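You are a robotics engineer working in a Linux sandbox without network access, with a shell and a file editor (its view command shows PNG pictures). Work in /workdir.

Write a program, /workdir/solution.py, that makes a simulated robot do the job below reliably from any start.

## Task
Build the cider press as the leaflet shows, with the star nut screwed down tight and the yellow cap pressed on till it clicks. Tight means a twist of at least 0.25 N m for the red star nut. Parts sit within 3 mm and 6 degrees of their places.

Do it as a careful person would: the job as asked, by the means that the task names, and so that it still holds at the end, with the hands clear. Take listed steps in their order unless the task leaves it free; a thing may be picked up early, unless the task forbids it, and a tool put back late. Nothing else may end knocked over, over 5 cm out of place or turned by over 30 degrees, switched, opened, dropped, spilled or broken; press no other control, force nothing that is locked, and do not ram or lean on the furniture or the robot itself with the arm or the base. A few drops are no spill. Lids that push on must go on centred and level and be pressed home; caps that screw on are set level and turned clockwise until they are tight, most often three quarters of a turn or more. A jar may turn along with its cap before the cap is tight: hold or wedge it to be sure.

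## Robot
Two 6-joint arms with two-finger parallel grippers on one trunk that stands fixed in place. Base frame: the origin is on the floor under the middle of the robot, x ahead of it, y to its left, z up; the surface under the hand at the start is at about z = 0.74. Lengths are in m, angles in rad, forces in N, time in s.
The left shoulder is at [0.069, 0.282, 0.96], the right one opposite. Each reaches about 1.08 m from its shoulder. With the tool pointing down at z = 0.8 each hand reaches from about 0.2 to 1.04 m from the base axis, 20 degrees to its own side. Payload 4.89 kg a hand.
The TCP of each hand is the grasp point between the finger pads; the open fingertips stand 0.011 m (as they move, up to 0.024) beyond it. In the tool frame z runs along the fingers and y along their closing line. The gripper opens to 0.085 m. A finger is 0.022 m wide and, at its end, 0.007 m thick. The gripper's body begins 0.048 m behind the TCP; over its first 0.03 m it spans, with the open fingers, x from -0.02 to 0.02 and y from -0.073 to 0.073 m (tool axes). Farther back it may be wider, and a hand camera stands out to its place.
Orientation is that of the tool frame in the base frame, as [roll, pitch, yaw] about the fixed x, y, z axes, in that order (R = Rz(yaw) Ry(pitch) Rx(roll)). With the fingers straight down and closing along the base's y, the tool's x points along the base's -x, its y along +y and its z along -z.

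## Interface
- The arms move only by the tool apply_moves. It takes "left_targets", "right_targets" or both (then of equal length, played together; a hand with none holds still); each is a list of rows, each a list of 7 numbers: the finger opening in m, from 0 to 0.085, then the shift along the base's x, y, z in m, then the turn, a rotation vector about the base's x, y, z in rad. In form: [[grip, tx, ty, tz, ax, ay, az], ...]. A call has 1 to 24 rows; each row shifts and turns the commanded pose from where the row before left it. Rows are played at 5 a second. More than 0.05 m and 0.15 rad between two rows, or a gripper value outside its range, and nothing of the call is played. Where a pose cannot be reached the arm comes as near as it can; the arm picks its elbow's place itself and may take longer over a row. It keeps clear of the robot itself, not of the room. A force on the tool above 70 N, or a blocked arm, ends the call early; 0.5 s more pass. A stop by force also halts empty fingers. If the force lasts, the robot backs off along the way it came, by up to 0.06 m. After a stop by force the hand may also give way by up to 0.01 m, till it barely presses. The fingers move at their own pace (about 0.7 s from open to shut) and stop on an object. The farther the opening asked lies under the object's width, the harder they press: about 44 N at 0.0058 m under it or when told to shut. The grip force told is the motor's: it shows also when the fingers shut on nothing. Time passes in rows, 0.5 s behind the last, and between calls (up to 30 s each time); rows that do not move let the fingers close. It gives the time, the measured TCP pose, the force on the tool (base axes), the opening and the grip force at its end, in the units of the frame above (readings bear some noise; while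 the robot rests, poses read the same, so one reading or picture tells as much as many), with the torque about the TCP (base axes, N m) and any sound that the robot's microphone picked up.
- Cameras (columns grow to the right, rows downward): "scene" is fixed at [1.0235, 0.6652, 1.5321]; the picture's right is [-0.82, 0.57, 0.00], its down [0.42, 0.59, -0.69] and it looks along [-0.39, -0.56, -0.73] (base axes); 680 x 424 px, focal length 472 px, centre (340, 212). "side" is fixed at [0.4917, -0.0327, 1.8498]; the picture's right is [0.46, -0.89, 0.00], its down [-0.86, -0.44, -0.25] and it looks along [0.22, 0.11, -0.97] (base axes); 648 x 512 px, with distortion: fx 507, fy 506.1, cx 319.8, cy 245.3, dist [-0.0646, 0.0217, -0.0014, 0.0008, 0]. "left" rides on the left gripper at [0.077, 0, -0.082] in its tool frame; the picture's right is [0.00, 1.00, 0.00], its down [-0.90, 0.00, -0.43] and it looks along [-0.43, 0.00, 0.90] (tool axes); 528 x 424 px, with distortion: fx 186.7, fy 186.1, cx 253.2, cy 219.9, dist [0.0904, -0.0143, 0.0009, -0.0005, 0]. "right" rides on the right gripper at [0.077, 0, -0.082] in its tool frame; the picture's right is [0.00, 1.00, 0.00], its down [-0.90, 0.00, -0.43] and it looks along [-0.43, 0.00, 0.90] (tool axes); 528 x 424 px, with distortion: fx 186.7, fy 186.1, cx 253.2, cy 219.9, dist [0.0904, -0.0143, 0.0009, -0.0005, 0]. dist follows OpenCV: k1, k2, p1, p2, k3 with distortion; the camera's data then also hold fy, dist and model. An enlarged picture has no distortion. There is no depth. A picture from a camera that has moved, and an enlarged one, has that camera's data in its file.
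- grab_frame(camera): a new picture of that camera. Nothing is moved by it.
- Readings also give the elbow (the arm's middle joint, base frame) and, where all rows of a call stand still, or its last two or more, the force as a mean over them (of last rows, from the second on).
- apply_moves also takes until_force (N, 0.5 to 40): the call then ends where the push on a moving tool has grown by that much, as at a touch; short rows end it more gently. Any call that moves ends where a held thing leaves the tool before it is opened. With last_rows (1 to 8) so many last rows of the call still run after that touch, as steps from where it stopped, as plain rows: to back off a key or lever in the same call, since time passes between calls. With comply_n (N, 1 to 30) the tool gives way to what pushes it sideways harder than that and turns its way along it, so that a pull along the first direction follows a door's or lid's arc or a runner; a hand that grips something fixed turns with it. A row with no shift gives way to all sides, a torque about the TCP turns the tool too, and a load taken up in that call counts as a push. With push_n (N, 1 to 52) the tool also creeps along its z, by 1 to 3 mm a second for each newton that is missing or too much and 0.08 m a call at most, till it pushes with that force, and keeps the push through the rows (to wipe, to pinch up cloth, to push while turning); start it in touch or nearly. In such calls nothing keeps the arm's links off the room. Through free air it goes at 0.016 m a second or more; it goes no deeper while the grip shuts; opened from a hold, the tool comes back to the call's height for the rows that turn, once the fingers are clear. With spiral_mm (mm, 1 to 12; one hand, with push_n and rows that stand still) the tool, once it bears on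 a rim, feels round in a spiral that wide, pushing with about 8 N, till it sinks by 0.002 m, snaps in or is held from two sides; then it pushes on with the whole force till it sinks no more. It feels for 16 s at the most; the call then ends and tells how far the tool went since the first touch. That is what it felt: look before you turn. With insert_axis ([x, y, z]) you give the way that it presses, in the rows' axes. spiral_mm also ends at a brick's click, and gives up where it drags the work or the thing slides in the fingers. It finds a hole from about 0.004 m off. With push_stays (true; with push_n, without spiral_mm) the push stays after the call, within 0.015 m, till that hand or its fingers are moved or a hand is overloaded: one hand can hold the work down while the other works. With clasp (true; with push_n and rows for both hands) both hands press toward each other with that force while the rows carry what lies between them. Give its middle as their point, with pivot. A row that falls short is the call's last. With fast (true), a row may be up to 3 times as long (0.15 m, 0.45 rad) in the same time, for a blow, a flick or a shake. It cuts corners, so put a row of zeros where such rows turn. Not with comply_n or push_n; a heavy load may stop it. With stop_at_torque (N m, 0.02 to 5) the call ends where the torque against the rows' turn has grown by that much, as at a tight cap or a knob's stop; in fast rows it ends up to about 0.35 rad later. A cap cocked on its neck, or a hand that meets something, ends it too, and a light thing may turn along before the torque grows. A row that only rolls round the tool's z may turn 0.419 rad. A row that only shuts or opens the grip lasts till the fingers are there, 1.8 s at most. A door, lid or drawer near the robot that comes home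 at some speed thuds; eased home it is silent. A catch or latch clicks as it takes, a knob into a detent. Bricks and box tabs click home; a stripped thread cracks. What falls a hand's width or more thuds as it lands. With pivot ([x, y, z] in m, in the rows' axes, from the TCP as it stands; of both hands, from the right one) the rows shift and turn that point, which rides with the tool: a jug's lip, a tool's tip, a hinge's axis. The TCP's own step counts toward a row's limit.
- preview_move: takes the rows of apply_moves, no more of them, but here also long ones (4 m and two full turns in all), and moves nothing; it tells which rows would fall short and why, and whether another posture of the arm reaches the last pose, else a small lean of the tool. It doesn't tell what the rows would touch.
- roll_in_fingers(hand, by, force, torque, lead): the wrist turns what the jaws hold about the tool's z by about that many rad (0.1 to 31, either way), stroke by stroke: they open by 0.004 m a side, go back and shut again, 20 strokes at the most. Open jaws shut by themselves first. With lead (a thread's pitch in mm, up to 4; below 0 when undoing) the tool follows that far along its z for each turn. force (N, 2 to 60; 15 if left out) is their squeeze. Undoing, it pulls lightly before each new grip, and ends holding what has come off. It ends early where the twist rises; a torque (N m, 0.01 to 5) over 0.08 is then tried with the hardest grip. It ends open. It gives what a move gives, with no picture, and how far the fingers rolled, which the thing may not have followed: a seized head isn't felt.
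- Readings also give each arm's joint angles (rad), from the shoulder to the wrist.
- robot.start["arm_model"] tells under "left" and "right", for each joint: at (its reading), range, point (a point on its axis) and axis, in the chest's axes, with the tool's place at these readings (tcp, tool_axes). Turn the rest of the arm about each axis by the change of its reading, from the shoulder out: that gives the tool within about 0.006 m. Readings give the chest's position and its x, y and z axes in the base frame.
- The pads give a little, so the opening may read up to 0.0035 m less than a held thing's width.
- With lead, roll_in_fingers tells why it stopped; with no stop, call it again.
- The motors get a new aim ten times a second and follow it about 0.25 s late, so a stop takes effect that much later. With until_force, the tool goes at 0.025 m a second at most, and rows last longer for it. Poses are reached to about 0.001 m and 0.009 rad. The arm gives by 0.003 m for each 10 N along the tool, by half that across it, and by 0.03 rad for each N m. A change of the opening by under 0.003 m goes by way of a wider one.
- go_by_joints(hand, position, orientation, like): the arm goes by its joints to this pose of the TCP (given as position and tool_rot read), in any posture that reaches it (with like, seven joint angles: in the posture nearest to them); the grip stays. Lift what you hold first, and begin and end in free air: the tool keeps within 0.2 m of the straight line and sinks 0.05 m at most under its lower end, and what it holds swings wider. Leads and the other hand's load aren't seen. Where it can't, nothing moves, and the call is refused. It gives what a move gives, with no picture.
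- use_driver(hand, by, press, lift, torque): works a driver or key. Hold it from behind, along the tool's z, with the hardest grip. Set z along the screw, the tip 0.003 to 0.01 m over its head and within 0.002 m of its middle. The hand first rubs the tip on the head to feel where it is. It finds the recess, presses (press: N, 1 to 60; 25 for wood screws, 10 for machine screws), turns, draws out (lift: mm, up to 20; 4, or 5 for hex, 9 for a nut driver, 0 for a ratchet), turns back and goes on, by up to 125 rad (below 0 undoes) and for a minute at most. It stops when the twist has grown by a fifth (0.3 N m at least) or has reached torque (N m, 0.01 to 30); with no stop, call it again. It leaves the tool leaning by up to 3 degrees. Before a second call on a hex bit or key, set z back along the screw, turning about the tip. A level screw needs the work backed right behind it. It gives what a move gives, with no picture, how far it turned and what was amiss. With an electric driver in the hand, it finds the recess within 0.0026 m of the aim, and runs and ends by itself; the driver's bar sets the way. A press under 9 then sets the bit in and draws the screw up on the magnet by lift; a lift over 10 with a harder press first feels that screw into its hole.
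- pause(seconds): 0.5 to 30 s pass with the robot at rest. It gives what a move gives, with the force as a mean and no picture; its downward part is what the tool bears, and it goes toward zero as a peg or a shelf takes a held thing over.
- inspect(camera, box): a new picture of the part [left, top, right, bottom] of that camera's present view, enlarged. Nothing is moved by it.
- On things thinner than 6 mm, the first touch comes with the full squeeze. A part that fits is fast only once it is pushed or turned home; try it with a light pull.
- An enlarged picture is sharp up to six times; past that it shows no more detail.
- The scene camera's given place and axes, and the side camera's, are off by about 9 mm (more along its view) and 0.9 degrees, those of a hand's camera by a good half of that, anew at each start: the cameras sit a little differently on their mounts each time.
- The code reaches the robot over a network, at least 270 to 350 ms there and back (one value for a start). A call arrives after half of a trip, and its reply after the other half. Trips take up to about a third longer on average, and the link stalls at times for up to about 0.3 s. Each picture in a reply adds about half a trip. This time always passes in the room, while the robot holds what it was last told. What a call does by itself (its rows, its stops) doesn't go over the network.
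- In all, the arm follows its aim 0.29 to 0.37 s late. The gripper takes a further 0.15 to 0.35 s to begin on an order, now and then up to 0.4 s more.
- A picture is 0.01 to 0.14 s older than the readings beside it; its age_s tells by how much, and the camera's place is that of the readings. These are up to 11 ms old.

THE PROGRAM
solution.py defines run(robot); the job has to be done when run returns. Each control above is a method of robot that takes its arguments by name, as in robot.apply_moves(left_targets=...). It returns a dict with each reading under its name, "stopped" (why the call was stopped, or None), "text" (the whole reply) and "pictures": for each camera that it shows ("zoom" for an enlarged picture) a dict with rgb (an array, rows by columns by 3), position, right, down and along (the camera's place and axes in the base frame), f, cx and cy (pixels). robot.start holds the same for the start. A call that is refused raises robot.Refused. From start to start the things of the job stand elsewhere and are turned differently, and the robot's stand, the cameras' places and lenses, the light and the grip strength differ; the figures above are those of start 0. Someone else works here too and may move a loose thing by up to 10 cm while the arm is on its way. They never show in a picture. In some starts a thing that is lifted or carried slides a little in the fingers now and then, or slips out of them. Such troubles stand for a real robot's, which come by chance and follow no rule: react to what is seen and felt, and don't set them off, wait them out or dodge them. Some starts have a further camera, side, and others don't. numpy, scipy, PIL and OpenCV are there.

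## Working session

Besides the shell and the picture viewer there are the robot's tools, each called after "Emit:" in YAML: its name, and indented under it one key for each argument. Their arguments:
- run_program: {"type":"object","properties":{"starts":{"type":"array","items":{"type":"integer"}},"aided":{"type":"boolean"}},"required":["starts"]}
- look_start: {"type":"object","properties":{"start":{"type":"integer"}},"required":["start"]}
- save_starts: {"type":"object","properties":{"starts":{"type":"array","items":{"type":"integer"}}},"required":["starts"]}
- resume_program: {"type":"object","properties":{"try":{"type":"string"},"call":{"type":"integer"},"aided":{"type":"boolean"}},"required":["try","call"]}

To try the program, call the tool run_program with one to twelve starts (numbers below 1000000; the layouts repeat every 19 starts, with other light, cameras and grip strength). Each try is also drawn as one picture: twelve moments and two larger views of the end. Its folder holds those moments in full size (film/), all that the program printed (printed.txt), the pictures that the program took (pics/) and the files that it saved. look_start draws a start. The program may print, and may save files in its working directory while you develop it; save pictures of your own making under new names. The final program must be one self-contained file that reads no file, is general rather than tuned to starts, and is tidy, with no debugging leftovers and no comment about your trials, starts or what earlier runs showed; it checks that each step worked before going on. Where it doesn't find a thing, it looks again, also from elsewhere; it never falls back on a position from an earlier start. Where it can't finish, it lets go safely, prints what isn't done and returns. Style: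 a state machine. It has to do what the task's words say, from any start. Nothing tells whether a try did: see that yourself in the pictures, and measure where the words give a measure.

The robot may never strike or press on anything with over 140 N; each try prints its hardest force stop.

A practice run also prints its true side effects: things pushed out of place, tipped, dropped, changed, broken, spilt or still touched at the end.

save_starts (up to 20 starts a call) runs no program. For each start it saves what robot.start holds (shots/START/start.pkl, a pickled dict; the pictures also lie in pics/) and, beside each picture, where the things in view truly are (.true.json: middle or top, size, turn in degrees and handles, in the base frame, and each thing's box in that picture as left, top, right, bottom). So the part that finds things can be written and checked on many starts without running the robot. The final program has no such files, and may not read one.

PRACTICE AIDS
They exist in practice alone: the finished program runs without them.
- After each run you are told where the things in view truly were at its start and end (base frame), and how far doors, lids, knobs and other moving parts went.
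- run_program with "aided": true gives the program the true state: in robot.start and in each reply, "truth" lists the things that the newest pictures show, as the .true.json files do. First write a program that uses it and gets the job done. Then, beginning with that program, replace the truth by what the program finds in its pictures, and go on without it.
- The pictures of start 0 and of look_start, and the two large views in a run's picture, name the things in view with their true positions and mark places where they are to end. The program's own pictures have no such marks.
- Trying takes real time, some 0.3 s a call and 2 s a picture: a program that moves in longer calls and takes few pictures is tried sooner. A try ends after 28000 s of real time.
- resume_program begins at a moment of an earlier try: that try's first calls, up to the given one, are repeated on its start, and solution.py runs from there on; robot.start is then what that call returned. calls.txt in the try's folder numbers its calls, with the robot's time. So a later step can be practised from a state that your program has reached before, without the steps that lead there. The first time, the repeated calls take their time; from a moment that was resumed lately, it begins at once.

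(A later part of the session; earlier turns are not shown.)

Emit:
run_program:
  starts: [38,20]
  aided: true

```text
start 38: the program ran to its end; ended at 2008 s after 737 calls; force stops 0; side effects: none; picture: runs/011_start38/film.png
truly, at the start (base frame, m): cider press pan middle [0.736, 0.096, 0.848], turned -86.0 degrees; slotted foot ring middle [0.518, 0.295, 0.748], turned 176.0 degrees; oak stave middle [0.671, 0.486, 0.796], turned -81.0 degrees; oak stave middle [0.678, 0.442, 0.796], turned -81.0 degrees; oak stave middle [0.684, 0.399, 0.796], turned -81.0 degrees; oak stave middle [0.691, 0.355, 0.796], turned -81.0 degrees; oak stave middle [0.698, 0.312, 0.796], turned -81.0 degrees; oak stave middle [0.724, 0.494, 0.796], turned -81.0 degrees; oak stave middle [0.731, 0.451, 0.796], turned -81.0 degrees; oak stave middle [0.738, 0.407, 0.796], turned -81.0 degrees; oak stave middle [0.745, 0.364, 0.796], turned -81.0 degrees; oak stave middle [0.751, 0.32, 0.796], turned -81.0 degrees; top hoop middle [0.776, -0.109, 0.748], turned -8.0 degrees; pressing plate middle [0.723, -0.366, 0.785], turned -106.0 degrees; pressure block middle [0.56, 0.042, 0.751], turned -119.0 degrees; thrust ring middle [0.562, -0.16, 0.745], turned 6.0 degrees
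truly, at the end (base frame, m): cider press pan middle [0.736, 0.096, 0.848], turned -86.0 degrees; slotted foot ring middle [0.748, 0.097, 0.793], turned 129.0 degrees; oak stave middle [0.807, 0.082, 0.835], turned 166.0 degrees; oak stave middle [0.787, 0.05, 0.835], turned -50.0 degrees; oak stave middle [0.805, 0.12, 0.835], turned -158.0 degrees; oak stave middle [0.752, 0.036, 0.835], turned -86.0 degrees; oak stave middle [0.781, 0.149, 0.835], turned -123.0 degrees; oak stave middle [0.715, 0.045, 0.835], turned -122.0 degrees; oak stave middle [0.744, 0.158, 0.835], turned -87.0 degrees; oak stave middle [0.691, 0.075, 0.835], turned -159.0 degrees; oak stave middle [0.709, 0.144, 0.835], turned -51.0 degrees; oak stave middle [0.689, 0.113, 0.835], turned 165.0 degrees; top hoop middle [0.75, 0.096, 0.88], turned -86.0 degrees; pressing plate middle [0.723, -0.366, 0.785], turned -106.0 degrees; pressure block middle [0.56, 0.042, 0.751], turned -119.0 degrees; thrust ring middle [0.562, -0.16, 0.745], turned 6.0 degrees
49 foot ring: it is not where it was
108 foot ring: it is not in sight
160 foot ring: it is not in sight
229 stave: it does not seem to sit right
378 top hoop: it does not seem to sit right
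440 top hoop: it is not in sight
490 top hoop: it is not in sight
539 top hoop: it is not in sight
588 top hoop: it is not in sight
638 top hoop: it is not in sight
687 top hoop: it is not in sight
736 top hoop: it is not in sight
736 Not done: top hoop, pressing plate, pressure block, thrust ring, star nut, yellow cap
end t2008 calls 737

start 20: the program ran to its end; ended at 1102 s after 451 calls; force stops 0; side effects: none; picture: runs/011_start20/film.png
truly, at the start (base frame, m): cider press pan middle [0.708, 0.015, 0.848], turned -68.0 degrees; slotted foot ring middle [0.548, 0.247, 0.748], turned -95.0 degrees; oak stave middle [0.758, 0.386, 0.796], turned -109.0 degrees; oak stave middle [0.744, 0.344, 0.796], turned -109.0 degrees; oak stave middle [0.729, 0.302, 0.796], turned -109.0 degrees; oak stave middle [0.715, 0.261, 0.796], turned -109.0 degrees; oak stave middle [0.701, 0.219, 0.796], turned -109.0 degrees; oak stave middle [0.809, 0.368, 0.796], turned -109.0 degrees; oak stave middle [0.795, 0.326, 0.796], turned -109.0 degrees; oak stave middle [0.781, 0.285, 0.796], turned -109.0 degrees; oak stave middle [0.766, 0.243, 0.796], turned -109.0 degrees; oak stave middle [0.752, 0.202, 0.796], turned -109.0 degrees; top hoop middle [0.712, -0.258, 0.748], turned 68.0 degrees; pressing plate middle [0.585, -0.454, 0.785], turned 95.0 degrees; pressure block middle [0.516, 0.032, 0.751], turned 109.0 degrees; thrust ring middle [0.533, -0.091, 0.745], turned 5.0 degrees
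truly, at the end (base frame, m): cider press pan middle [0.708, 0.015, 0.848], turned -68.0 degrees; slotted foot ring middle [0.719, 0.019, 0.793], turned -140.0 degrees; oak stave middle [0.704, -0.04, 0.835], turned -104.0 degrees; oak stave middle [0.766, 0.059, 0.835], turned -141.0 degrees; oak stave middle [0.742, -0.038, 0.835], turned -68.0 degrees; oak stave middle [0.78, 0.023, 0.835], turned -176.0 degrees; oak stave middle [0.771, -0.014, 0.835], turned -32.0 degrees; oak stave middle [0.667, 0.052, 0.835], turned -33.0 degrees; oak stave middle [0.658, 0.015, 0.835], turned -176.0 degrees; oak stave middle [0.696, 0.077, 0.835], turned -68.0 degrees; oak stave middle [0.672, -0.02, 0.835], turned -140.0 degrees; oak stave middle [0.734, 0.079, 0.835], turned -104.0 degrees; top hoop middle [0.719, 0.021, 0.88], turned 112.0 degrees; pressing plate middle [0.719, 0.02, 0.845], turned 166.0 degrees; pressure block middle [0.72, 0.02, 0.901], turned 112.0 degrees; thrust ring middle [0.72, 0.02, 0.917], turned 20.0 degrees
377 star nut: it does not get tight
401 yellow cap: it is not where it was
end t1102 calls 451
```

```bash
cd /workdir; ls; ls runs 2>/dev/null | tail; cat lg.sh; wc -l src/*.py
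```

```text
build.py
dev
lg.sh
pics
runs
s1.png
s2.png
sheet.py
shots
solution.py
src
start0
006_start5
006_start6
007_start24
008_start20
008_start32
008_start38
008_start54
010_start38
011_start20
011_start38
#!/bin/bash
# lg.sh run from to
awk "/$2/,/${3:-ZZZZ}/" /workdir/runs/$1/log.txt | sed -E "s/(left|right) joints allow a turn about the tool's z of: \[[^]]*\]//; s/the force on the tool changed by as much as was asked/FORCE/; s/the torque grew by the amount asked/TORQUE/; s/; the commanded pose.*//; s/stopped in //; s/\((left|right) hand\)//; s/-0\.0\b/0/g; s/\b0\.0\b/0/g; s/ +/ /g; s/apply //"
  356 src/a_shapes.py
  221 src/b_vision.py
  220 src/c_detect.py
  267 src/d_arm.py
  145 src/e_steps.py
  504 src/f_job.py
  129 src/z_dev.py
 1842 total
```

```bash
cd /workdir; cat src/a_shapes.py
```

```text
"""Builds the cider press of the leaflet with two arms and their hand cameras.

A state machine (class Job) surveys the table, calibrates the cameras on the pan
and then takes each step of the leaflet through find, pick, place, fasten and
check. Things are located by fitting their shapes to the edges in the pictures.
Poses are 4x4 matrices in the base frame; lengths are in m and angles in rad.
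"""
import itertools
from collections import namedtuple
from contextlib import suppress
from functools import lru_cache

import cv2
import numpy as np
from numpy.linalg import inv, norm
from scipy import ndimage
from scipy.optimize import least_squares
from scipy.spatial.transform import Rotation

DEG = np.pi / 180
TABLE = 0.74
ROUND = 18


# ---------------------------------------------------------------- poses

def pose_of(position=(0, 0, 0), turn=(0, 0, 0)):
    pose = np.eye(4)
    pose[:3, :3] = cv2.Rodrigues(np.array(turn, float))[0]
    pose[:3, 3] = position
    return pose


def shift(x=0.0, y=0.0, z=0.0):
    return pose_of((x, y, z))


def spin(x=0.0, y=0.0, z=0.0):
    return pose_of(turn=(x, y, z))


def turn_of(pose):
    return Rotation.from_matrix(pose[:3, :3]).as_rotvec()


def twist_of(pose):
    return np.r_[pose[:3, 3], turn_of(pose)]


def gap(start, end):
    """Shift and turn, in base axes, that lead from one pose to another."""
    return np.r_[end[:3, 3] - start[:3, 3], turn_of(end @ inv(start))]


def carry(pose, points):
    return points @ pose[:3, :3].T + pose[:3, 3]


def unit(vectors):
    return vectors / (norm(vectors, axis=-1, keepdims=True) + 1e-12)


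def dot(a, b):
    return (a * b).sum(-1)


def yaw_of(pose):
    return np.arctan2(pose[1, 0] - pose[0, 1], pose[0, 0] + pose[1, 1])


def lean_of(pose):
    return np.arccos(np.clip(pose[2, 2], -1, 1))


def around(count, radius=0.0, first=0.0):
    return [spin(z=first + k * 2 * np.pi / count) @ shift(radius) for k in range(count)]


def levelled(pose, height):
    return shift(*pose[:2, 3], height) @ spin(z=yaw_of(pose))


# ---------------------------------------------------------------- shapes

def polygon(apothem, sides):
    angles = (np.arange(sides) + 0.5) * 2 * np.pi / sides
    return np.c_[np.cos(angles), np.sin(angles)] * apothem / np.cos(np.pi / sides)


def circle(radius):
    return polygon(radius, 64 if radius > 0.04 else 32)


def rectangle(half_x, half_y):
    return np.array([(half_x, half_y), (-half_x, half_y), (-half_x, -half_y), (half_x, -half_y)])


class Prism:
    """A convex piece between two level outlines, or a hole of that shape."""

    def __init__(self, outline, low, high, top=None, at=np.eye(4), chamfer=0.0,
                 hole=False, dark=False, tint=None):
        self.hole, self.dark, self.chamfer, self.tint = hole or dark, dark, chamfer, tint
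        count = len(outline)
        self.low = carry(at, np.c_[outline, np.full(count, low)])
        self.high = carry(at, np.c_[outline if top is None else top, np.full(count, high)])
        self.up = at[:3, 2]
        walls = unit(np.cross(np.roll(self.low, -1, 0) - self.low, self.high - self.low))
        self.walls = walls * np.sign(dot(walls, self.low - self.low.mean(0)))[:, None]

    def planes(self):
        normals = np.r_[self.walls, [self.up, -self.up]]
        return np.c_[normals, dot(normals, np.r_[self.low, self.high[:1], self.low[:1]])]

    def edges(self, spacing):
        """Rows of point, direction, the normals of both faces, and sharpness."""
        walls = -self.walls if self.hole else self.walls
        rows = []
        for k in range(len(walls)):
            lines = [(self.high[k - 1], self.high[k], self.up, walls[k - 1], True)]
            if self.dark or not self.hole:
                lines.append((self.low[k - 1], self.low[k], -self.up, walls[k - 1], True))
            if not self.hole:
                lines.append((self.low[k], self.high[k], walls[k], walls[k - 1], len(walls) == 4))
            for start, end, face, other, sharp in lines:
                count = int(norm(end - start) / spacing) + 1
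                along = unit(end - start)
                rows += [(*(start + (end - start) * (i + 0.5) / count), *along, *face, *other, sharp)
                         for i in range(count)]
        return np.array(rows)


def within(prisms, rows):
    inside = np.zeros(len(rows), bool)
    for planes in (prism.planes() for prism in prisms):
        inside |= (rows[:, :3] @ planes[:, :3].T < planes[:, 3] + 1e-5).all(1)
    return inside


class Body:
    """A rigid thing: its edges as a camera sees them and its convex solids.

    turns is the number of turns about its axis that look alike, ROUND for any.
    A reversible body also looks alike upside down.
    """

    def __init__(self, tint, shapes, solids=None, gaps=(), spacing=0.004, turns=1, reversible=False):
        self.tint, self.shapes, edges = tint, shapes, []
        for shape in shapes:
            rows = shape.edges(spacing)
            covers = [other for other in shapes if not (other is shape or other.hole or shape.hole)]
            buried = within(covers, rows) & ~within([other for other in shapes if other.hole], rows)
            edges.append(rows[~buried & ~within(gaps, rows)])
        counts = [len(rows) for rows in edges]
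        self.points, self.along, self.face, self.other, sharp = np.hsplit(np.vstack(edges), [3, 6, 9, 12])
        self.sharp = sharp[:, 0] > 0
        self.chamfer = np.repeat([shape.chamfer for shape in shapes], counts) * self.sharp
        self.dark = np.repeat([shape.dark for shape in shapes], counts)
        self.tints = np.repeat([shape.tint or tint for shape in shapes], counts)
        solids = solids or [shape for shape in shapes if not shape.hole]
        planes = [solid.planes() for solid in solids]
        self.planes = np.vstack(planes)
        self.firsts = np.cumsum([0] + [len(rows) for rows in planes[:-1]])
        self.solid_tints = np.array([solid.tint or tint for solid in solids])
        self.hull = np.vstack([solid.edges(0.006)[:, :3] for solid in solids])
        self.bound()
        self.round, self.turns = turns == ROUND, around(turns)
        flip = shift(z=self.upper[2]) @ spin(y=np.pi)
        self.alike = self.turns + [flip @ turn for turn in self.turns if reversible]

    def bound(self):
        self.lower, self.upper = self.hull.min(0), self.hull.max(0)
        self.middle = (self.lower + self.upper) / 2
        self.radius = norm(self.hull - self.middle, axis=1).max()

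    def distance(self, points, limit):
        """Least distance of the points from the solids, looked at up to the limit."""
        near = points[((points > self.lower - limit) & (points < self.upper + limit)).all(1)]
        if not len(near):
            return limit
        heights = near @ self.planes[:, :3].T - self.planes[:, 3]
        return min(limit, np.maximum.reduceat(heights, self.firsts, 1).min())

    def crossings(self, points, rays):
        """Where each line enters and leaves each solid, in ray lengths; infinite for a miss."""
        slopes = rays @ self.planes[:, :3].T + 1e-12
        lengths = (self.planes[:, 3] - points @ self.planes[:, :3].T) / slopes
        enter = np.maximum.reduceat(np.where(slopes < 0, lengths, -np.inf), self.firsts, 1)
        leave = np.minimum.reduceat(np.where(slopes > 0, lengths, np.inf), self.firsts, 1)
        return np.where(enter < leave, [enter, leave], np.inf)


class Group(Body):
    """Things that are fitted as one, in the axes of the given pose."""

    def __init__(self, origin, things):
        parts = [(body, inv(origin) @ pose) for body, pose in things]
        for name in ("points", "hull"):
            setattr(self, name, np.vstack([carry(pose, getattr(body, name)) for body, pose in parts]))
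        for name in ("along", "face", "other"):
            setattr(self, name, np.vstack([getattr(body, name) @ pose[:3, :3].T for body, pose in parts]))
        for name in ("sharp", "chamfer", "dark", "tints", "solid_tints"):
            setattr(self, name, np.concatenate([getattr(body, name) for body, _ in parts]))
        self.planes = np.vstack([(body.planes * (1, 1, 1, -1)) @ inv(pose) * (1, 1, 1, -1) for body, pose in parts])
        starts = np.cumsum([0] + [len(body.planes) for body, _ in parts])
        self.firsts = np.concatenate([body.firsts + start for (body, _), start in zip(parts, starts)])
        self.bound()


class Thing:
    """A body and where it is; the pose is None as long as that is not known."""

    def __init__(self, body, pose=None):
        self.body, self.pose = body, pose

    def __iter__(self):
        return iter((self.body, self.pose))

    @property
    def middle(self):
        return carry(self.pose, self.body.middle)

    def outline(self, margin=0.0):
        points = self.body.hull + margin * unit(self.body.hull - self.body.middle)
        return carry(self.pose, points)


def clearance(body, pose, scene, limit=0.02):
    """Least distance between a body and the things of a scene, up to the limit."""
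    middle = carry(pose, body.middle)
    for thing, place in scene:
        if norm(carry(place, thing.middle) - middle) < body.radius + thing.radius + limit:
            relative = inv(place) @ pose
            limit = min(thing.distance(carry(relative, body.hull), max(limit, 0)),
                        body.distance(carry(inv(relative), thing.hull), max(limit, 0)), limit)
    return limit


def wall(inner, outer, low, high, sides):
    """A ring, as convex pieces."""
    slope = np.tan(np.pi / sides)
    piece = np.array([(outer, outer * slope), (inner, inner * slope),
                      (inner, -inner * slope), (outer, -outer * slope)])
    return [Prism(piece, low, high, at=at) for at in around(sides)]


def rod(radius, low, high, **more):
    return Prism(circle(radius), low, high, **more)


def box(half_x, half_y, low, high, **more):
    return Prism(rectangle(half_x, half_y), low, high, **more)


# ---------------------------------------------------------------- the kit

FLOOR, BOSS_TOP, SHOULDER, SPINDLE_TOP = 0.045, 0.051, 0.192, 0.216
SPOUT = shift(y=-0.1038)
SLOTS = around(10, 0.0615)
RACK_SLOTS = [shift(0.044 * i, 0.054 * j, 0.006) for j in (-0.5, 0.5) for i in range(-2, 3)]


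def make_pan():
    spindle = [rod(0.0068, BOSS_TOP, SHOULDER, tint="steel"),
               rod(0.0068, SHOULDER, 0.197, top=circle(0.0045), chamfer=0.0015, tint="steel"),
               rod(0.0045, 0.197, SPINDLE_TOP, chamfer=0.0012, tint="steel")]
    boss = Prism(polygon(0.0495, 10), FLOOR, BOSS_TOP, chamfer=0.0025)
    shapes = [rod(0.093, 0.049, 0.055), rod(0.0887, FLOOR, 0.055, hole=True),
              Prism(polygon(0.047, 10), BOSS_TOP - 0.0001, BOSS_TOP),
              rod(0.0201, 0.040, 0.055, at=SPOUT), rod(0.0163, FLOOR, 0.055, at=SPOUT, hole=True)]
    legs = [box(0.012, 0.007, 0.0, 0.040, at=at) for at in around(3, 0.088, 90 * DEG)]
    solids = [rod(0.0925, 0.040, FLOOR), boss, rod(0.0195, 0.040, 0.055, at=SPOUT)]
    return Body("red", shapes + spindle, solids + wall(0.0887, 0.0922, FLOOR, 0.055, 24) + legs + spindle,
                gaps=[box(0.019, 0.008, 0.0, 0.06, at=shift(y=-0.089))])


def make_hoop():
    lugs = [box(0.011, 0.008, 0.001, 0.0155, at=at, chamfer=0.0008) for at in around(2, 0.085)]
    return Body("iron", [rod(0.074, 0.0, 0.016), rod(0.0566, 0.013, 0.016, hole=True)] + lugs,
                wall(0.0566, 0.0734, 0.013, 0.016, 24) + wall(0.070, 0.0734, 0.0, 0.013, 24) + lugs, turns=2)


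PAN = make_pan()
HOOP = make_hoop()
FOOT = Body("iron", [Prism(polygon(0.072, 10), 0.0, 0.016), Prism(polygon(0.050, 10), 0.0, 0.016, hole=True)]
            + [box(0.0058, 0.0148, 0.0, 0.016, at=at, dark=True) for at in SLOTS],
            wall(0.050, 0.072, 0.0, 0.016, 10), spacing=0.006, turns=10)
STAVE = Body("wood", [box(0.0055, 0.0145, 0.0, 0.100, chamfer=0.0012)], spacing=0.003, turns=2, reversible=True)
RACK = Body("wood", [box(0.1121, 0.0552, 0.0, 0.018)], spacing=0.006, turns=2)
PLATE = Body("wood", [rod(0.054, 0.0, 0.012, chamfer=0.0008), rod(0.017, 0.012, 0.089, chamfer=0.0008),
                      rod(0.0076, 0.0, 0.089, dark=True)], turns=ROUND)
BLOCK = Body("wood", [box(0.048, 0.018, 0.0, 0.022, chamfer=0.0007), rod(0.0077, 0.0, 0.022, dark=True)],
             spacing=0.003, turns=2, reversible=True)
THRUST = Body("brass", [rod(0.017, 0.0, 0.010, chamfer=0.0008), rod(0.0075, 0.0, 0.009, hole=True)],
              turns=ROUND, reversible=True)
NUT = Body("red", [rod(0.016, 0.0, 0.022, chamfer=0.0007), rod(0.0072, 0.0, 0.022, dark=True)]
           + [box(0.012, 0.005, 0.010, 0.0215, at=at, chamfer=0.0022) for at in around(4, 0.026)],
           spacing=0.002, turns=4)
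STRAINER = Body("steel", [rod(0.0095, 0.0, 0.010, chamfer=0.002), rod(0.014, 0.010, 0.012),
                          rod(0.006, 0.012, 0.030, chamfer=0.0015), rod(0.006, 0.030, 0.0335, top=circle(0.0048))],
                spacing=0.002, turns=ROUND)
CAP = Body("yellow", [rod(0.0098, 0.0, 0.014, chamfer=0.0015), rod(0.0098, 0.014, 0.018, top=circle(0.008)),
                      rod(0.0052, 0.0, 0.009, dark=True)], spacing=0.002, turns=ROUND)
LEAFLET = Body("paper", [Prism(rectangle(0.17, 0.235) + (0.16, 0), 0.0, 0.30,
                               top=rectangle(0.01, 0.235) + (0.16, 0))], spacing=0.02)


# ---------------------------------------------------------------- the gripper

OPEN = 0.085
CAMERA = shift(0.077, 0, -0.082) @ spin(y=-np.arcsin(0.4303)) @ spin(z=90 * DEG)
DOWN = spin(y=np.pi)


def fingertip(width):
    """How far the fingertips stand beyond the TCP."""
    return np.sqrt(0.0571 ** 2 - (0.0376 - (OPEN - width) / 2) ** 2) - 0.032


@lru_cache(None)
def gripper_of(millimetres):
    width = millimetres / 1000
    side, tip = width / 2, fingertip(width)
    knuckle = np.array([np.interp(width, (0.011, 0.03, OPEN), values)
                        for values in ((0.059, 0.061, 0.062), (-0.066, -0.071, -0.087))])

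    def link(start, end, thickness):
        along = unit(np.subtract(end, start)) * thickness / 2
        across = np.array([-along[1], along[0]])
        return [start - along / 2 + across, start - along / 2 - across, end + along - across, end + along + across]

    profiles = [
        (0.011, [(side, tip), (side + 0.007, tip), (side + 0.007, tip - 0.037), (side, tip - 0.037)]),
        (0.011, [(side + 0.007, tip - 0.002), (side + 0.0135, tip - 0.007),
                 (side + 0.0135, tip - 0.037), (side + 0.007, tip - 0.037)]),
        (0.0145, rectangle(0.013, 0.009) + (side + 0.013, tip - 0.046)),
        (0.0195, link((side + 0.0078, tip - 0.043), (0.0127, -0.076), 0.011)),
        (0.0175, link((side + 0.026, tip - 0.049), knuckle, 0.014)),
        (0.0175, link(knuckle, (0.03, -0.095), 0.014))]
    sideways = spin(z=90 * DEG) @ spin(x=90 * DEG)
    pieces = [Prism(np.array(profile), -half, half, at=flip @ sideways)
              for half, profile in profiles for flip in around(2)]
    pieces += [box(0.013, 0.02, -0.102, -0.048), Prism(polygon(0.039, 12), -0.2, -0.102),
               box(0.03, 0.036, -0.102, -0.08), Prism(polygon(0.055, 12), -0.30, -0.185),
               box(0.013, 0.017, -0.121, -0.084, at=shift(-0.042)),
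               box(0.0185, 0.014, -0.117, -0.083, at=shift(0.0825)),
               box(0.025, 0.01, -0.14, -0.112, at=shift(0.06))]
    return Body("iron", pieces, spacing=0.05), Body("iron", pieces[:13], spacing=0.05)


def gripper(width):
    return gripper_of(round(width * 1000))[0]


def fingers(width):
    return gripper_of(round(width * 1000))[1]
```

```bash
cd /workdir; cat src/b_vision.py
```

```text
# ---------------------------------------------------------------- fitting shapes to pictures

COLOURS = {name: np.log(np.add(rgb, 10.0)) for name, rgb in dict(
    table=(115, 118, 122), iron=(58, 59, 62), steel=(165, 168, 172), paper=(215, 215, 215),
    red=(175, 50, 50), wood=(190, 145, 95), brass=(190, 158, 50), yellow=(235, 210, 60)).items()}
GREY = np.full(3, 1 / 3)
TRIALS = np.r_[np.zeros((1, 6)), np.random.default_rng(0).normal(size=(1500, 6))]

Fit = namedtuple("Fit", "pose score seen information")
Edges = namedtuple("Edges", "points normals steps response weights")


@lru_cache(None)
def cue(inside, outside):
    """Weights of log colour that tell one tint from another, 1 for the usual contrast."""
    if inside == outside or "steel" in (inside, outside) or {inside, outside} == {"iron", "table"}:
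        return np.zeros(3)
    contrast = COLOURS[inside] - COLOURS[outside]
    weights = contrast - 0.9 * contrast.mean()
    return weights / (weights @ contrast)


class View:
    """An enlarged picture of a hand camera, with the hand's pose at that moment."""

    def __init__(self, picture, lens, tool, width):
        self.lens, self.tool, self.width = lens, tool, width
        self.focal, self.centre = picture["f"], np.array([picture["cx"], picture["cy"]])
        self.levels = {0: np.log(picture["rgb"].astype(np.float32) + 10)}
        self.size = np.array(picture["rgb"].shape[1::-1])

    @property
    def camera(self):
        return self.tool @ self.lens.mount

    def project(self, points):
        local = carry(inv(self.camera), points)
        return local[..., :2] / np.maximum(local[..., 2:], 1e-3) * self.focal + self.centre

    def shows(self, points, border=3):
        pixels = self.project(points)
        return ((pixels > border) & (pixels < self.size - 1 - border)).all(-1)

    def colours(self, points, blur=0):
        if blur not in self.levels:
            self.levels[blur] = cv2.GaussianBlur(self.levels[0], (0, 0), blur / 2)
        return self.sample(self.levels[blur], points)

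    def sample(self, image, points):
        pixels = self.project(points).astype(np.float32)
        return cv2.remap(image, pixels, None, cv2.INTER_LINEAR, borderMode=cv2.BORDER_REPLICATE)

    def visible_edges(self, body, pose, scene):
        """Points on the edges in view, their directions and outward normals, cues and weights."""
        eye = self.camera[:3, 3]
        sight = unit(carry(inv(pose), eye) - body.points)
        front, side = dot(body.face, sight), dot(body.other, sight)
        outline = (front > 0) != (side > 0)
        crease = (front > 0) & (side > 0) & body.sharp & (body.chamfer < 0.0014)
        keep = np.flatnonzero((outline | crease) & self.shows(carry(pose, body.points)))
        outline, face, other, sight = outline[keep], body.face[keep], body.other[keep], sight[keep]
        normals = unit(np.cross(body.along[keep], sight))
        normals *= np.sign(dot(normals, np.where(outline[:, None], face + other, other)))[:, None]
        inset = body.chamfer[keep] * np.minimum(dot(normals, face), dot(normals, other))
        points = body.points[keep] - (normals * (inset * outline)[:, None]
                                      + (face + other) * (body.chamfer[keep] * ~outline / 2)[:, None])
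        probes = carry(pose, body.points[keep] + 0.0007 * np.where(outline[:, None], normals, face + other))
        hidden = np.zeros(len(keep), bool)
        behind, depth = np.full(len(keep), "table", "U6"), np.full(len(keep), -np.inf)
        for side in (-0.002, 0.0025):
            rays = (carry(pose, points + side * normals) - eye) @ self.tool[:3, :3]
            hidden |= np.isfinite(fingers(self.width).crossings(self.lens.mount[None, :3, 3], rays)[0]).any(1)
        rays = unit(eye - probes)
        for thing, place in [(body, pose), *scene]:
            if not len(keep) or norm(np.cross(rays, carry(place, thing.middle) - eye), axis=1).min() > thing.radius:
                continue
            enter, lengths = thing.crossings(carry(inv(place), probes), rays @ place[:3, :3])
            hidden |= ((lengths > 0.0025) & (enter < norm(eye - probes, axis=1)[:, None])).any(1)
            lengths[lengths > 0.0025] = -np.inf
            nearer = lengths.max(1) > depth
            behind[nearer] = thing.solid_tints[lengths.argmax(1)][nearer]
            depth = np.maximum(depth, lengths.max(1))
        tints = body.tints[keep]
        cues = np.array([cue(*pair) for pair in zip(tints, np.where(outline, behind, tints))]).reshape(-1, 3)
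        cues[body.dark[keep] & ~cues.any(1)] = 1.6 * GREY
        cues[body.dark[keep] & (behind == "table")] = 1.6 * GREY
        weights = np.where(cues.any(1), 1.0, np.where(outline, 0.6, 0.35))
        turn = pose[:3, :3].T
        return [values[~hidden] for values in
                (carry(pose, points), body.along[keep] @ turn, normals @ turn, cues, weights)]

    def render(self, scene):
        """The range and the tint of the known things, for each fourth pixel."""
        pixels = np.dstack(np.meshgrid(*(np.arange(1.5, length, 4) for length in self.size)))
        rays = unit(np.dstack([(pixels - self.centre) / self.focal, np.ones(pixels.shape[:2])])) @ self.camera[:3, :3].T
        eye = self.camera[:3, 3]
        ranges, tints = np.full(rays.shape[:2], 9.0), np.full(rays.shape[:2], "table", "U6")
        for body, pose in [*scene, (fingers(self.width), self.tool)]:
            near = norm(np.cross(rays, carry(pose, body.middle) - eye), axis=2) < body.radius
            enter = np.abs(body.crossings(carry(inv(pose), eye)[None], rays[near] @ pose[:3, :3])[0])
            tints[near] = np.where(enter.min(1) < ranges[near], body.solid_tints[enter.argmin(1)], tints[near])
            ranges[near] = np.minimum(ranges[near], enter.min(1))
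        return ranges, tints

    def measure(self, body, pose, scene, span):
        """How much the picture looks like each edge of the body, along the edge's normal."""
        points, along, normals, cues, weights = self.visible_edges(body, pose, scene)
        if not len(points):
            return None
        pixel = carry(inv(self.camera), points)[:, 2] / self.focal
        steps = np.maximum(span / 12, 0.7 * pixel)
        offsets = (np.arange(-15, 16) * steps[:, None])[..., None] * normals[:, None]
        blur = int(min(8, np.median(steps / pixel)))
        profile = sum(self.colours((points + along * steps[:, None] * tap)[:, None] + offsets, blur)
                      for tap in (-2.5, 0, 2.5)) / 3
        fall = -5 * ndimage.gaussian_filter1d(profile, 1.1, axis=1, order=1, mode="nearest")
        response = np.where(cues.any(1)[:, None], dot(fall, cues[:, None]), 2.2 * np.abs(fall @ GREY))
        return Edges(points, normals, steps, np.maximum(response, 0), weights)


def fit(views, body, pose, freedom, span, scene=(), frame=None):
    """Moves a body till its edges lie on those of the pictures.

    freedom gives the expected shifts and turns about the axes of frame (the base's
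    axes at the body if left out), span how far off the edges may be at first.
    """
    frame = pose_of(pose[:3, 3]) if frame is None else frame
    sigma = np.r_[np.maximum(freedom, 1e-7), 0.00012]
    start, twist, fine = inv(frame) @ pose, np.zeros(7), 0
    while fine < 3:
        pivot = frame @ pose_of(twist[:3])
        pose = pivot @ pose_of(turn=twist[3:6]) @ start
        found = [edges for edges in (view.measure(body, pose, scene, span) for view in views) if edges]
        if sum(len(edges.points) for edges in found) < 8:
            return Fit(pose, 0.0, 0, np.zeros((6, 6)))
        points, normals, steps, response, weights = map(np.concatenate, zip(*found))
        normals = normals @ pivot[:3, :3]
        slopes = np.c_[normals, np.cross(carry(inv(pivot), points), normals), weights > 0.5]
        rows = np.arange(len(points))
        if span > 0.0012:
            twist[:6] += search(slopes[:, :6], steps, response, weights, twist[:6], sigma[:6], span)
            span /= 2
            continue
        fine += 1
        inner = response[:, 1:-1]
        peaks = np.tanh(2 * inner) * (inner >= response[:, :-2]) * (inner > response[:, 2:])
        best = 1 + (peaks * np.exp(-0.5 * (np.arange(-14, 15) * fine / 9) ** 2)).argmax(1)
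        before, peak, after = (response[rows, best + k] for k in (-1, 0, 1))
        offsets = (best - 15 + np.clip((after - before) / (4 * peak - 2 * before - 2 * after + 1e-9), -0.5, 0.5)) * steps
        noise = np.hypot(0.00015, 0.6 * steps)
        trust = weights * np.tanh(2 * peak) ** 2 * min(1, 60 * len(found) / weights.sum()) / noise ** 2
        change = np.r_[np.zeros(6), twist[6]]
        for _ in range(5):
            robust = trust / (1 + ((offsets - slopes @ change) / noise) ** 2)
            information = slopes.T @ (slopes * robust[:, None])
            change = np.linalg.solve(information + np.diag(sigma ** -2),
                                     slopes.T @ (robust * offsets) - np.r_[twist[:6], 0] / sigma ** 2)
        twist = np.r_[twist[:6] + change[:6], change[6]]
    agreement = np.tanh(3 * peak) * np.exp(-0.125 * ((offsets - slopes @ change) / noise) ** 2)
    information = information[:6, :6] - np.outer(information[:6, 6], information[6, :6]) / (
        information[6, 6] + sigma[6] ** -2)
    return Fit(frame @ pose_of(twist[:3], twist[3:6]) @ start,
               np.average(agreement, weights=weights ** 2), len(points), information)


def search(slopes, steps, response, weights, twist, sigma, span):
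    """The change of pose, of many tried, that puts the most edges on a response."""
    chosen = slice(None, None, len(steps) // 300 + 1)
    slopes, steps, weights = slopes[chosen], steps[chosen], weights[chosen]
    reward = ndimage.gaussian_filter1d(np.tanh(2 * response[chosen]), 0.8, axis=1)
    reward = (reward - reward.mean(1, keepdims=True)) * (weights / weights.sum())[:, None]
    reward[:, [0, -1]] = 0
    spread = np.linalg.cholesky(inv(slopes.T @ slopes / len(steps) / (0.3 * span) ** 2 + np.diag(sigma ** -2)))
    best = np.zeros(6)
    for scale, count in ((1, None), (0.35, 500), (0.15, 300)):
        trials = best + scale * TRIALS[:count] @ spread.T
        columns = np.clip(np.rint(trials @ slopes.T / steps).astype(int) + 15, 0, 30)
        scores = reward[np.arange(len(steps)), columns].sum(1) - 0.004 * dot((twist + trials) / sigma, (twist + trials) / sigma)
        best = trials[scores.argmax()]
    return best


def lying(offset, turn=0.0, height=0.0):
    """The freedom of a thing that rests on a level surface."""
    return np.array([offset, offset, height, 0, 0, turn])


class Lens:
    """Where a hand's camera sits on its tool."""

    def __init__(self):
        self.mount = CAMERA


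def calibrate(views, pan):
    """Finds the mount of a camera, and the pan's pose as its arm measures it, from views of the pan."""
    lens, usual = views[0].lens, np.r_[0.005, 0.005, 0.008, [0.7 * DEG] * 3]
    for span in (0.012, 0.003, 0.002):
        freedom = np.r_[[span] * 3, span * 2, span * 2, span * 8]
        fits = [(view, fit([view], PAN, pan, freedom, span)) for view in views]
        sights = [(view, inv(view.camera) @ found.pose, inv(view.camera) @ pose_of(found.pose[:3, 3]),
                   np.linalg.cholesky(found.information + 1e-6 * np.eye(6)).T)
                  for view, found in fits if found.score > 0.3]
        first = twist_of(inv(CAMERA) @ lens.mount)

        def adopt(values):
            twist = first + values[6:]
            lens.mount = CAMERA @ pose_of(twist[:3], twist[3:])
            return pose_of(values[:3]) @ pan @ spin(*values[3:6])

        def misfit(values):
            place = adopt(values)
            errors = [root @ twist_of(inv(view.camera @ frame) @ place @ inv(view.camera @ seen) @ view.camera @ frame)
                      for view, seen, frame, root in sights]
            return np.concatenate([*errors, [(place[2, 3] - TABLE) / 0.002], place[:2, 2] / 0.002,
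                                   (first + values[6:]) / usual])

        pan = adopt(least_squares(misfit, np.zeros(12), x_scale=0.01, loss="soft_l1", f_scale=3).x)
    return pan, min(fit([view], PAN, pan, lying(0), 0).score for view in views)
```

```bash
cd /workdir; cat src/c_detect.py
```

```text
# ---------------------------------------------------------------- finding things on the table

CELL = 0.003
CHROMA = np.array([[1, -1, 0] / np.sqrt(2), [1, 1, -2] / np.sqrt(6)]).T


def roughness(colours):
    grey = colours.mean(2)
    return cv2.blur(np.abs(cv2.GaussianBlur(grey, (0, 0), 0.7) - cv2.GaussianBlur(grey, (0, 0), 2)), (5, 5))


def likeness(colours, rough, tint):
    """How much each spot of a picture looks like the tint, from 0 to 1."""
    chroma, grey = colours @ CHROMA, colours.mean(2)
    plain = np.exp(-(norm(chroma, axis=2) / 0.35) ** 4)
    if tint == "steel":
        return np.tanh(rough / 0.025) * plain
    if tint == "iron":
        near = cv2.medianBlur((grey * 40).astype(np.uint8), 41) / 40
        return np.clip((near - grey + 0.1) / 0.6, 0, 1) * plain
    usual = COLOURS[tint] @ CHROMA
    hue = np.arccos(np.clip(unit(chroma) @ unit(usual), -1, 1))
    return np.clip((norm(chroma, axis=2) / norm(usual) - 0.15) / 0.4, 0, 1) * np.exp(-(hue / (30 * DEG)) ** 4)


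def slopes_of(image):
    """The gradient of an image, as complex numbers."""
    across, down = (cv2.Sobel(np.float32(image), -1, *order, scale=0.25) for order in ((1, 0), (0, 1)))
    return across + 1j * down


def correlate(image, kernel):
    return sum(cv2.filter2D(np.float32(part(image)), -1, np.float32(part(kernel)))
               for part in (np.real, np.imag)[:1 + np.iscomplexobj(image)])


class Plan:
    """The views drawn from above, as a level at the given height would look."""

    def __init__(self, views, height, corner=(0.2, -0.76), size=(0.92, 1.52)):
        self.views, self.corner = views, np.array(corner)
        x, y = np.meshgrid(*(low + np.arange(0, length, CELL) for low, length in zip(corner, size)))
        self.points = np.dstack([x, y, np.full(x.shape, TABLE + height)])
        self.colours, self.rough = np.zeros(x.shape + (3,), np.float32), np.zeros(x.shape, np.float32)
        steepest = np.zeros(x.shape)
        for view in views:
            steep = unit(view.camera[:3, 3] - self.points)[..., 2] * view.shows(self.points)
            better = steep > steepest
            self.colours[better] = view.colours(self.points, 2)[better]
            self.rough[better] = view.sample(roughness(view.levels[0]), self.points)[better]
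            steepest = np.maximum(steep, steepest)
        self.known = ndimage.binary_erosion(steepest > 0, iterations=2)
        self.slopes = slopes_of(self.colours.mean(2)) * self.known

    def covered(self, things):
        """The cells on which the things stand."""
        mask = np.zeros(self.known.shape, np.uint8)
        for body, pose in things:
            mask |= footprint(body, shift(*-self.corner) @ pose, mask.shape)
        return mask > 0

    def peaks(self, scores, turns, apart):
        """The best matches among score maps for several turns, from the best one down."""
        best = np.max(scores, 0)
        while True:
            cell = np.unravel_index(best.argmax(), best.shape)
            turn = turns[np.argmax([score[cell] for score in scores])]
            yield best[cell], shift(*self.points[cell][:2], TABLE) @ spin(z=turn)
            best[norm(self.points - self.points[cell], axis=2) < apart] = -1

    def seeds(self, body, turns, taken, band=0.01):
        """The poses at which the colour and the outline of the body's footprint match best."""
        free = self.known & ~self.covered(taken)
        colour = np.where(free, likeness(self.colours, self.rough, body.tint), 0.25)
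        lines = free * np.tanh(abs(self.slopes) / 0.1) * np.exp(2j * np.angle(self.slopes))
        half = int((norm(body.hull[:, :2], axis=1).max() + band) / CELL) + 2
        scores = []
        for turn in turns:
            inside = footprint(body, shift(half * CELL, half * CELL) @ spin(z=turn), (2 * half + 1,) * 2)
            depth = (ndimage.distance_transform_edt(inside) - ndimage.distance_transform_edt(1 - inside)) * CELL
            inner = np.where(depth > band, 0.3, 1.0) * inside
            outer = (depth < -1.1 * CELL) * (depth > -band - CELL)
            rim = slopes_of(inside)
            scores.append(correlate(colour, inner / inner.sum() - outer / outer.sum())
                          + correlate(lines, abs(rim) * np.exp(2j * np.angle(rim)) / abs(rim).sum()))
        return self.peaks(scores, turns, 0.015)

    def detect(self, body, scene):
        """The best place for a body that stands on the table and is not yet in the scene."""
        period = 2 * np.pi / len(body.turns)
        angles = np.linspace(0, period, 1 if body.round else int(period * min(20, body.radius / 0.005)), endpoint=False)
        best = Fit(None, 0.0, 0, None)
        for match, pose in itertools.islice(self.seeds(body, angles, scene), 5):
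            view = max(self.views, key=lambda view: view.shows(carry(pose, body.hull)).mean()
                       - norm(view.camera[:2, 3] - pose[:2, 3]))
            span = 0.02 if body.tint == "iron" else 0.013
            found = fit([view], body, pose, lying(span / 2, 0 if body.round else 0.06, 0.002), span, scene)
            score = found.score * min(1, 0.4 + match * 0.75, found.seen / 30)
            if score > best.score:
                best = found._replace(score=score, pose=levelled(found.pose, TABLE))
        return best

    def leaflet(self):
        """The leaflet's pose, from its lower edge: a long step up to bright paper with drawings on it."""
        grey = self.colours.mean(2)
        paper = self.known * np.clip((grey - np.median(grey[self.known])) / 0.3, 0, 1)
        drawn = np.tanh(cv2.blur(self.rough, (15, 15)) / 0.025) * cv2.dilate(paper, np.ones((9, 9)))
        steps = np.tanh(abs(self.slopes) / 0.15) * np.exp(1j * np.angle(self.slopes))
        grid = np.mgrid[-80:81, -80:81][::-1] * CELL
        turns, scores = np.arange(-0.6, 0.6, 0.015), []
        for turn in turns:
            ahead, aside = np.tensordot(spin(z=-turn)[:2, :2], grid, 1)
            edge, face = ((abs(aside) < 0.21) & (low < ahead) & (ahead < high) for low, high in ((-CELL, CELL), (0, 0.08)))
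            scores.append(correlate(steps, edge * np.exp(1j * turn) / edge.sum()) * correlate(drawn, face / face.sum()))
        return next(self.peaks(scores, turns, 0))


def footprint(body, pose, shape):
    mask = np.zeros(shape, np.uint8)
    for piece in sorted(body.shapes, key=lambda piece: piece.hole):
        if not piece.hole or (body.tint == "iron") != piece.dark:
            corners = carry(pose, np.r_[piece.low, piece.high])[:, :2] / CELL
            cv2.fillConvexPoly(mask, cv2.convexHull(np.rint(corners * 16).astype(np.int32)),
                               int(not piece.hole), shift=4)
    return mask


# ---------------------------------------------------------------- finding a lost part, however it lies

LOOKALIKES = [{"wood", "brass", "yellow"}, {"red"}, {"iron", "steel"}]


class Volume:
    """How much each spot of a box of space looks like a thing of one tint that is not in the scene."""

    def __init__(self, views, tint, scene, lower, upper, cell):
        self.views, self.scene, self.cell = views, scene, cell
        self.lower = np.maximum(lower, (-9, -9, TABLE - cell))
        self.points = np.stack(np.meshgrid(*(np.arange(low, high, cell) for low, high in zip(self.lower, upper)),
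                                           indexing="ij"), -1)
        spots = self.points.reshape(len(self.points), -1, 3)
        total, count = np.zeros((2, *spots.shape[:2]))
        similar = ["paper", *next(group for group in LOOKALIKES if tint in group)]
        for view in views:
            ranges, tints = view.render(scene)
            ranges, explained = (cv2.resize(np.float32(image), view.size, interpolation=cv2.INTER_NEAREST) for image in
                                 (ndimage.minimum_filter(ranges, 2), ndimage.maximum_filter(np.isin(tints, similar), 3)))
            colours = cv2.GaussianBlur(view.levels[0], (0, 0), 1)
            evidence = np.interp(likeness(colours, roughness(view.levels[0]), tint), (0.15, 0.6), (-1.5, 1))
            evidence = np.minimum(evidence, 1 - explained)
            evidence = np.where(colours.min(2) > np.log(225), np.maximum(evidence, 0), evidence)
            seen = view.shows(spots) & (norm(spots - view.camera[:3, 3], axis=2) < view.sample(ranges, spots))
            total += seen * view.sample(np.float32(evidence), spots)
            count += seen
        self.field = (total / np.maximum(count, 3)).reshape(self.points.shape[:3])
        self.field[..., 0] = -1.5

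    def support(self, points):
        """The mean of the field over each set of points."""
        cells = np.moveaxis((points - self.lower) / self.cell, -1, 0)
        return ndimage.map_coordinates(self.field, cells, order=1, cval=-1.5).mean(-1)

    def guesses(self, body):
        """Poses at which the body covers much of the field: different ones, the best first."""
        random = np.random.default_rng(0)
        inner = filling(body)
        weights = np.clip(ndimage.uniform_filter(self.field, 3), 1e-4, 1).ravel() ** 2
        turns = Rotation.concatenate([Rotation.random(12000, random_state=0), Rotation.from_euler(
            "ZYZ", np.c_[random.uniform(0, 7, 12000), random.choice([0, 0, 1, 1, 2], 12000) * np.pi / 2,
                         random.integers(2, size=12000) * np.pi / 2])]).as_matrix()
        places = (random.choice(self.points.reshape(-1, 3), len(turns), p=weights / weights.sum())
                  - np.einsum("nij,nj->ni", turns, random.choice(inner, len(turns))))
        scores = self.support(inner @ turns.swapaxes(1, 2) + places[:, None])
        places, turns, scores = (values[np.argsort(-scores)[:1000]] for values in (places, turns, scores))
        for reach in np.geomspace(0.006, 0.001, 30):
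            moved = places + random.normal(size=places.shape) * reach / 2
            turned = Rotation.from_rotvec(random.normal(size=places.shape) * min(0.03, reach / body.radius / 2)
                                          ).as_matrix() @ turns
            tried = self.support(inner @ turned.swapaxes(1, 2) + moved[:, None])
            better = tried > scores
            places[better], turns[better], scores[better] = moved[better], turned[better], tried[better]
        while scores.max() > 0:
            best = scores.argmax()
            pose = pose_of(places[best], Rotation.from_matrix(turns[best]).as_rotvec()) @ pose_of(-body.middle)
            yield pose
            apart = norm(places - places[best], axis=1)
            agreement = np.einsum("nij,kij->nk", turns, np.array([pose @ turn for turn in body.alike])[:, :3, :3]).max(1)
            scores[apart < body.radius + 0.01] *= 0.9
            scores[(apart < 0.012) & (agreement > 1 + 2 * np.cos(0.5))] = 0

    def locate(self, body, hints=()):
        """Fits the body at the hints and at the best guesses; the results, the best first."""
        results = []
        for pose in [*hints, *itertools.islice(self.guesses(body), 20)]:
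            views = [view for view in self.views if view.shows(carry(pose, body.middle))]
            tilt = min(0.2, 0.006 / body.radius)
            found = fit(views, body, pose, (0.004, 0.004, 0.004, tilt, tilt, tilt), 0.008, self.scene,
                        pose_of(carry(pose, body.middle)))
            support = self.support(carry(found.pose, filling(body) + body.middle)[None])[0]
            results.append(found._replace(score=found.score * min(1, found.seen / 50) * min(1, 0.8 + 0.5 * support),
                                          pose=tidied(body, found.pose)))
        return sorted(results, key=lambda found: -found.score)


@lru_cache(None)
def filling(body):
    """Points spread through a body, from its middle."""
    points = np.random.default_rng(0).uniform(body.lower, body.upper, (3000, 3))
    heights = np.maximum.reduceat(points @ body.planes[:, :3].T - body.planes[:, 3], body.firsts, 1)
    return points[heights.min(1) < 0][:80] - body.middle


def tidied(body, pose):
    """The pose with the body's axis upward if it may be, and level if it stands on the table."""
    pose = max((pose @ turn for turn in body.alike), key=lambda pose: pose[2, 2])
    if lean_of(pose) < 0.12 and abs(pose[2, 3] - TABLE) < 0.004:
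        return levelled(pose, TABLE)
    return pose @ spin(z=np.arctan2(pose[2, 1], pose[2, 0])) if body.round else pose
```

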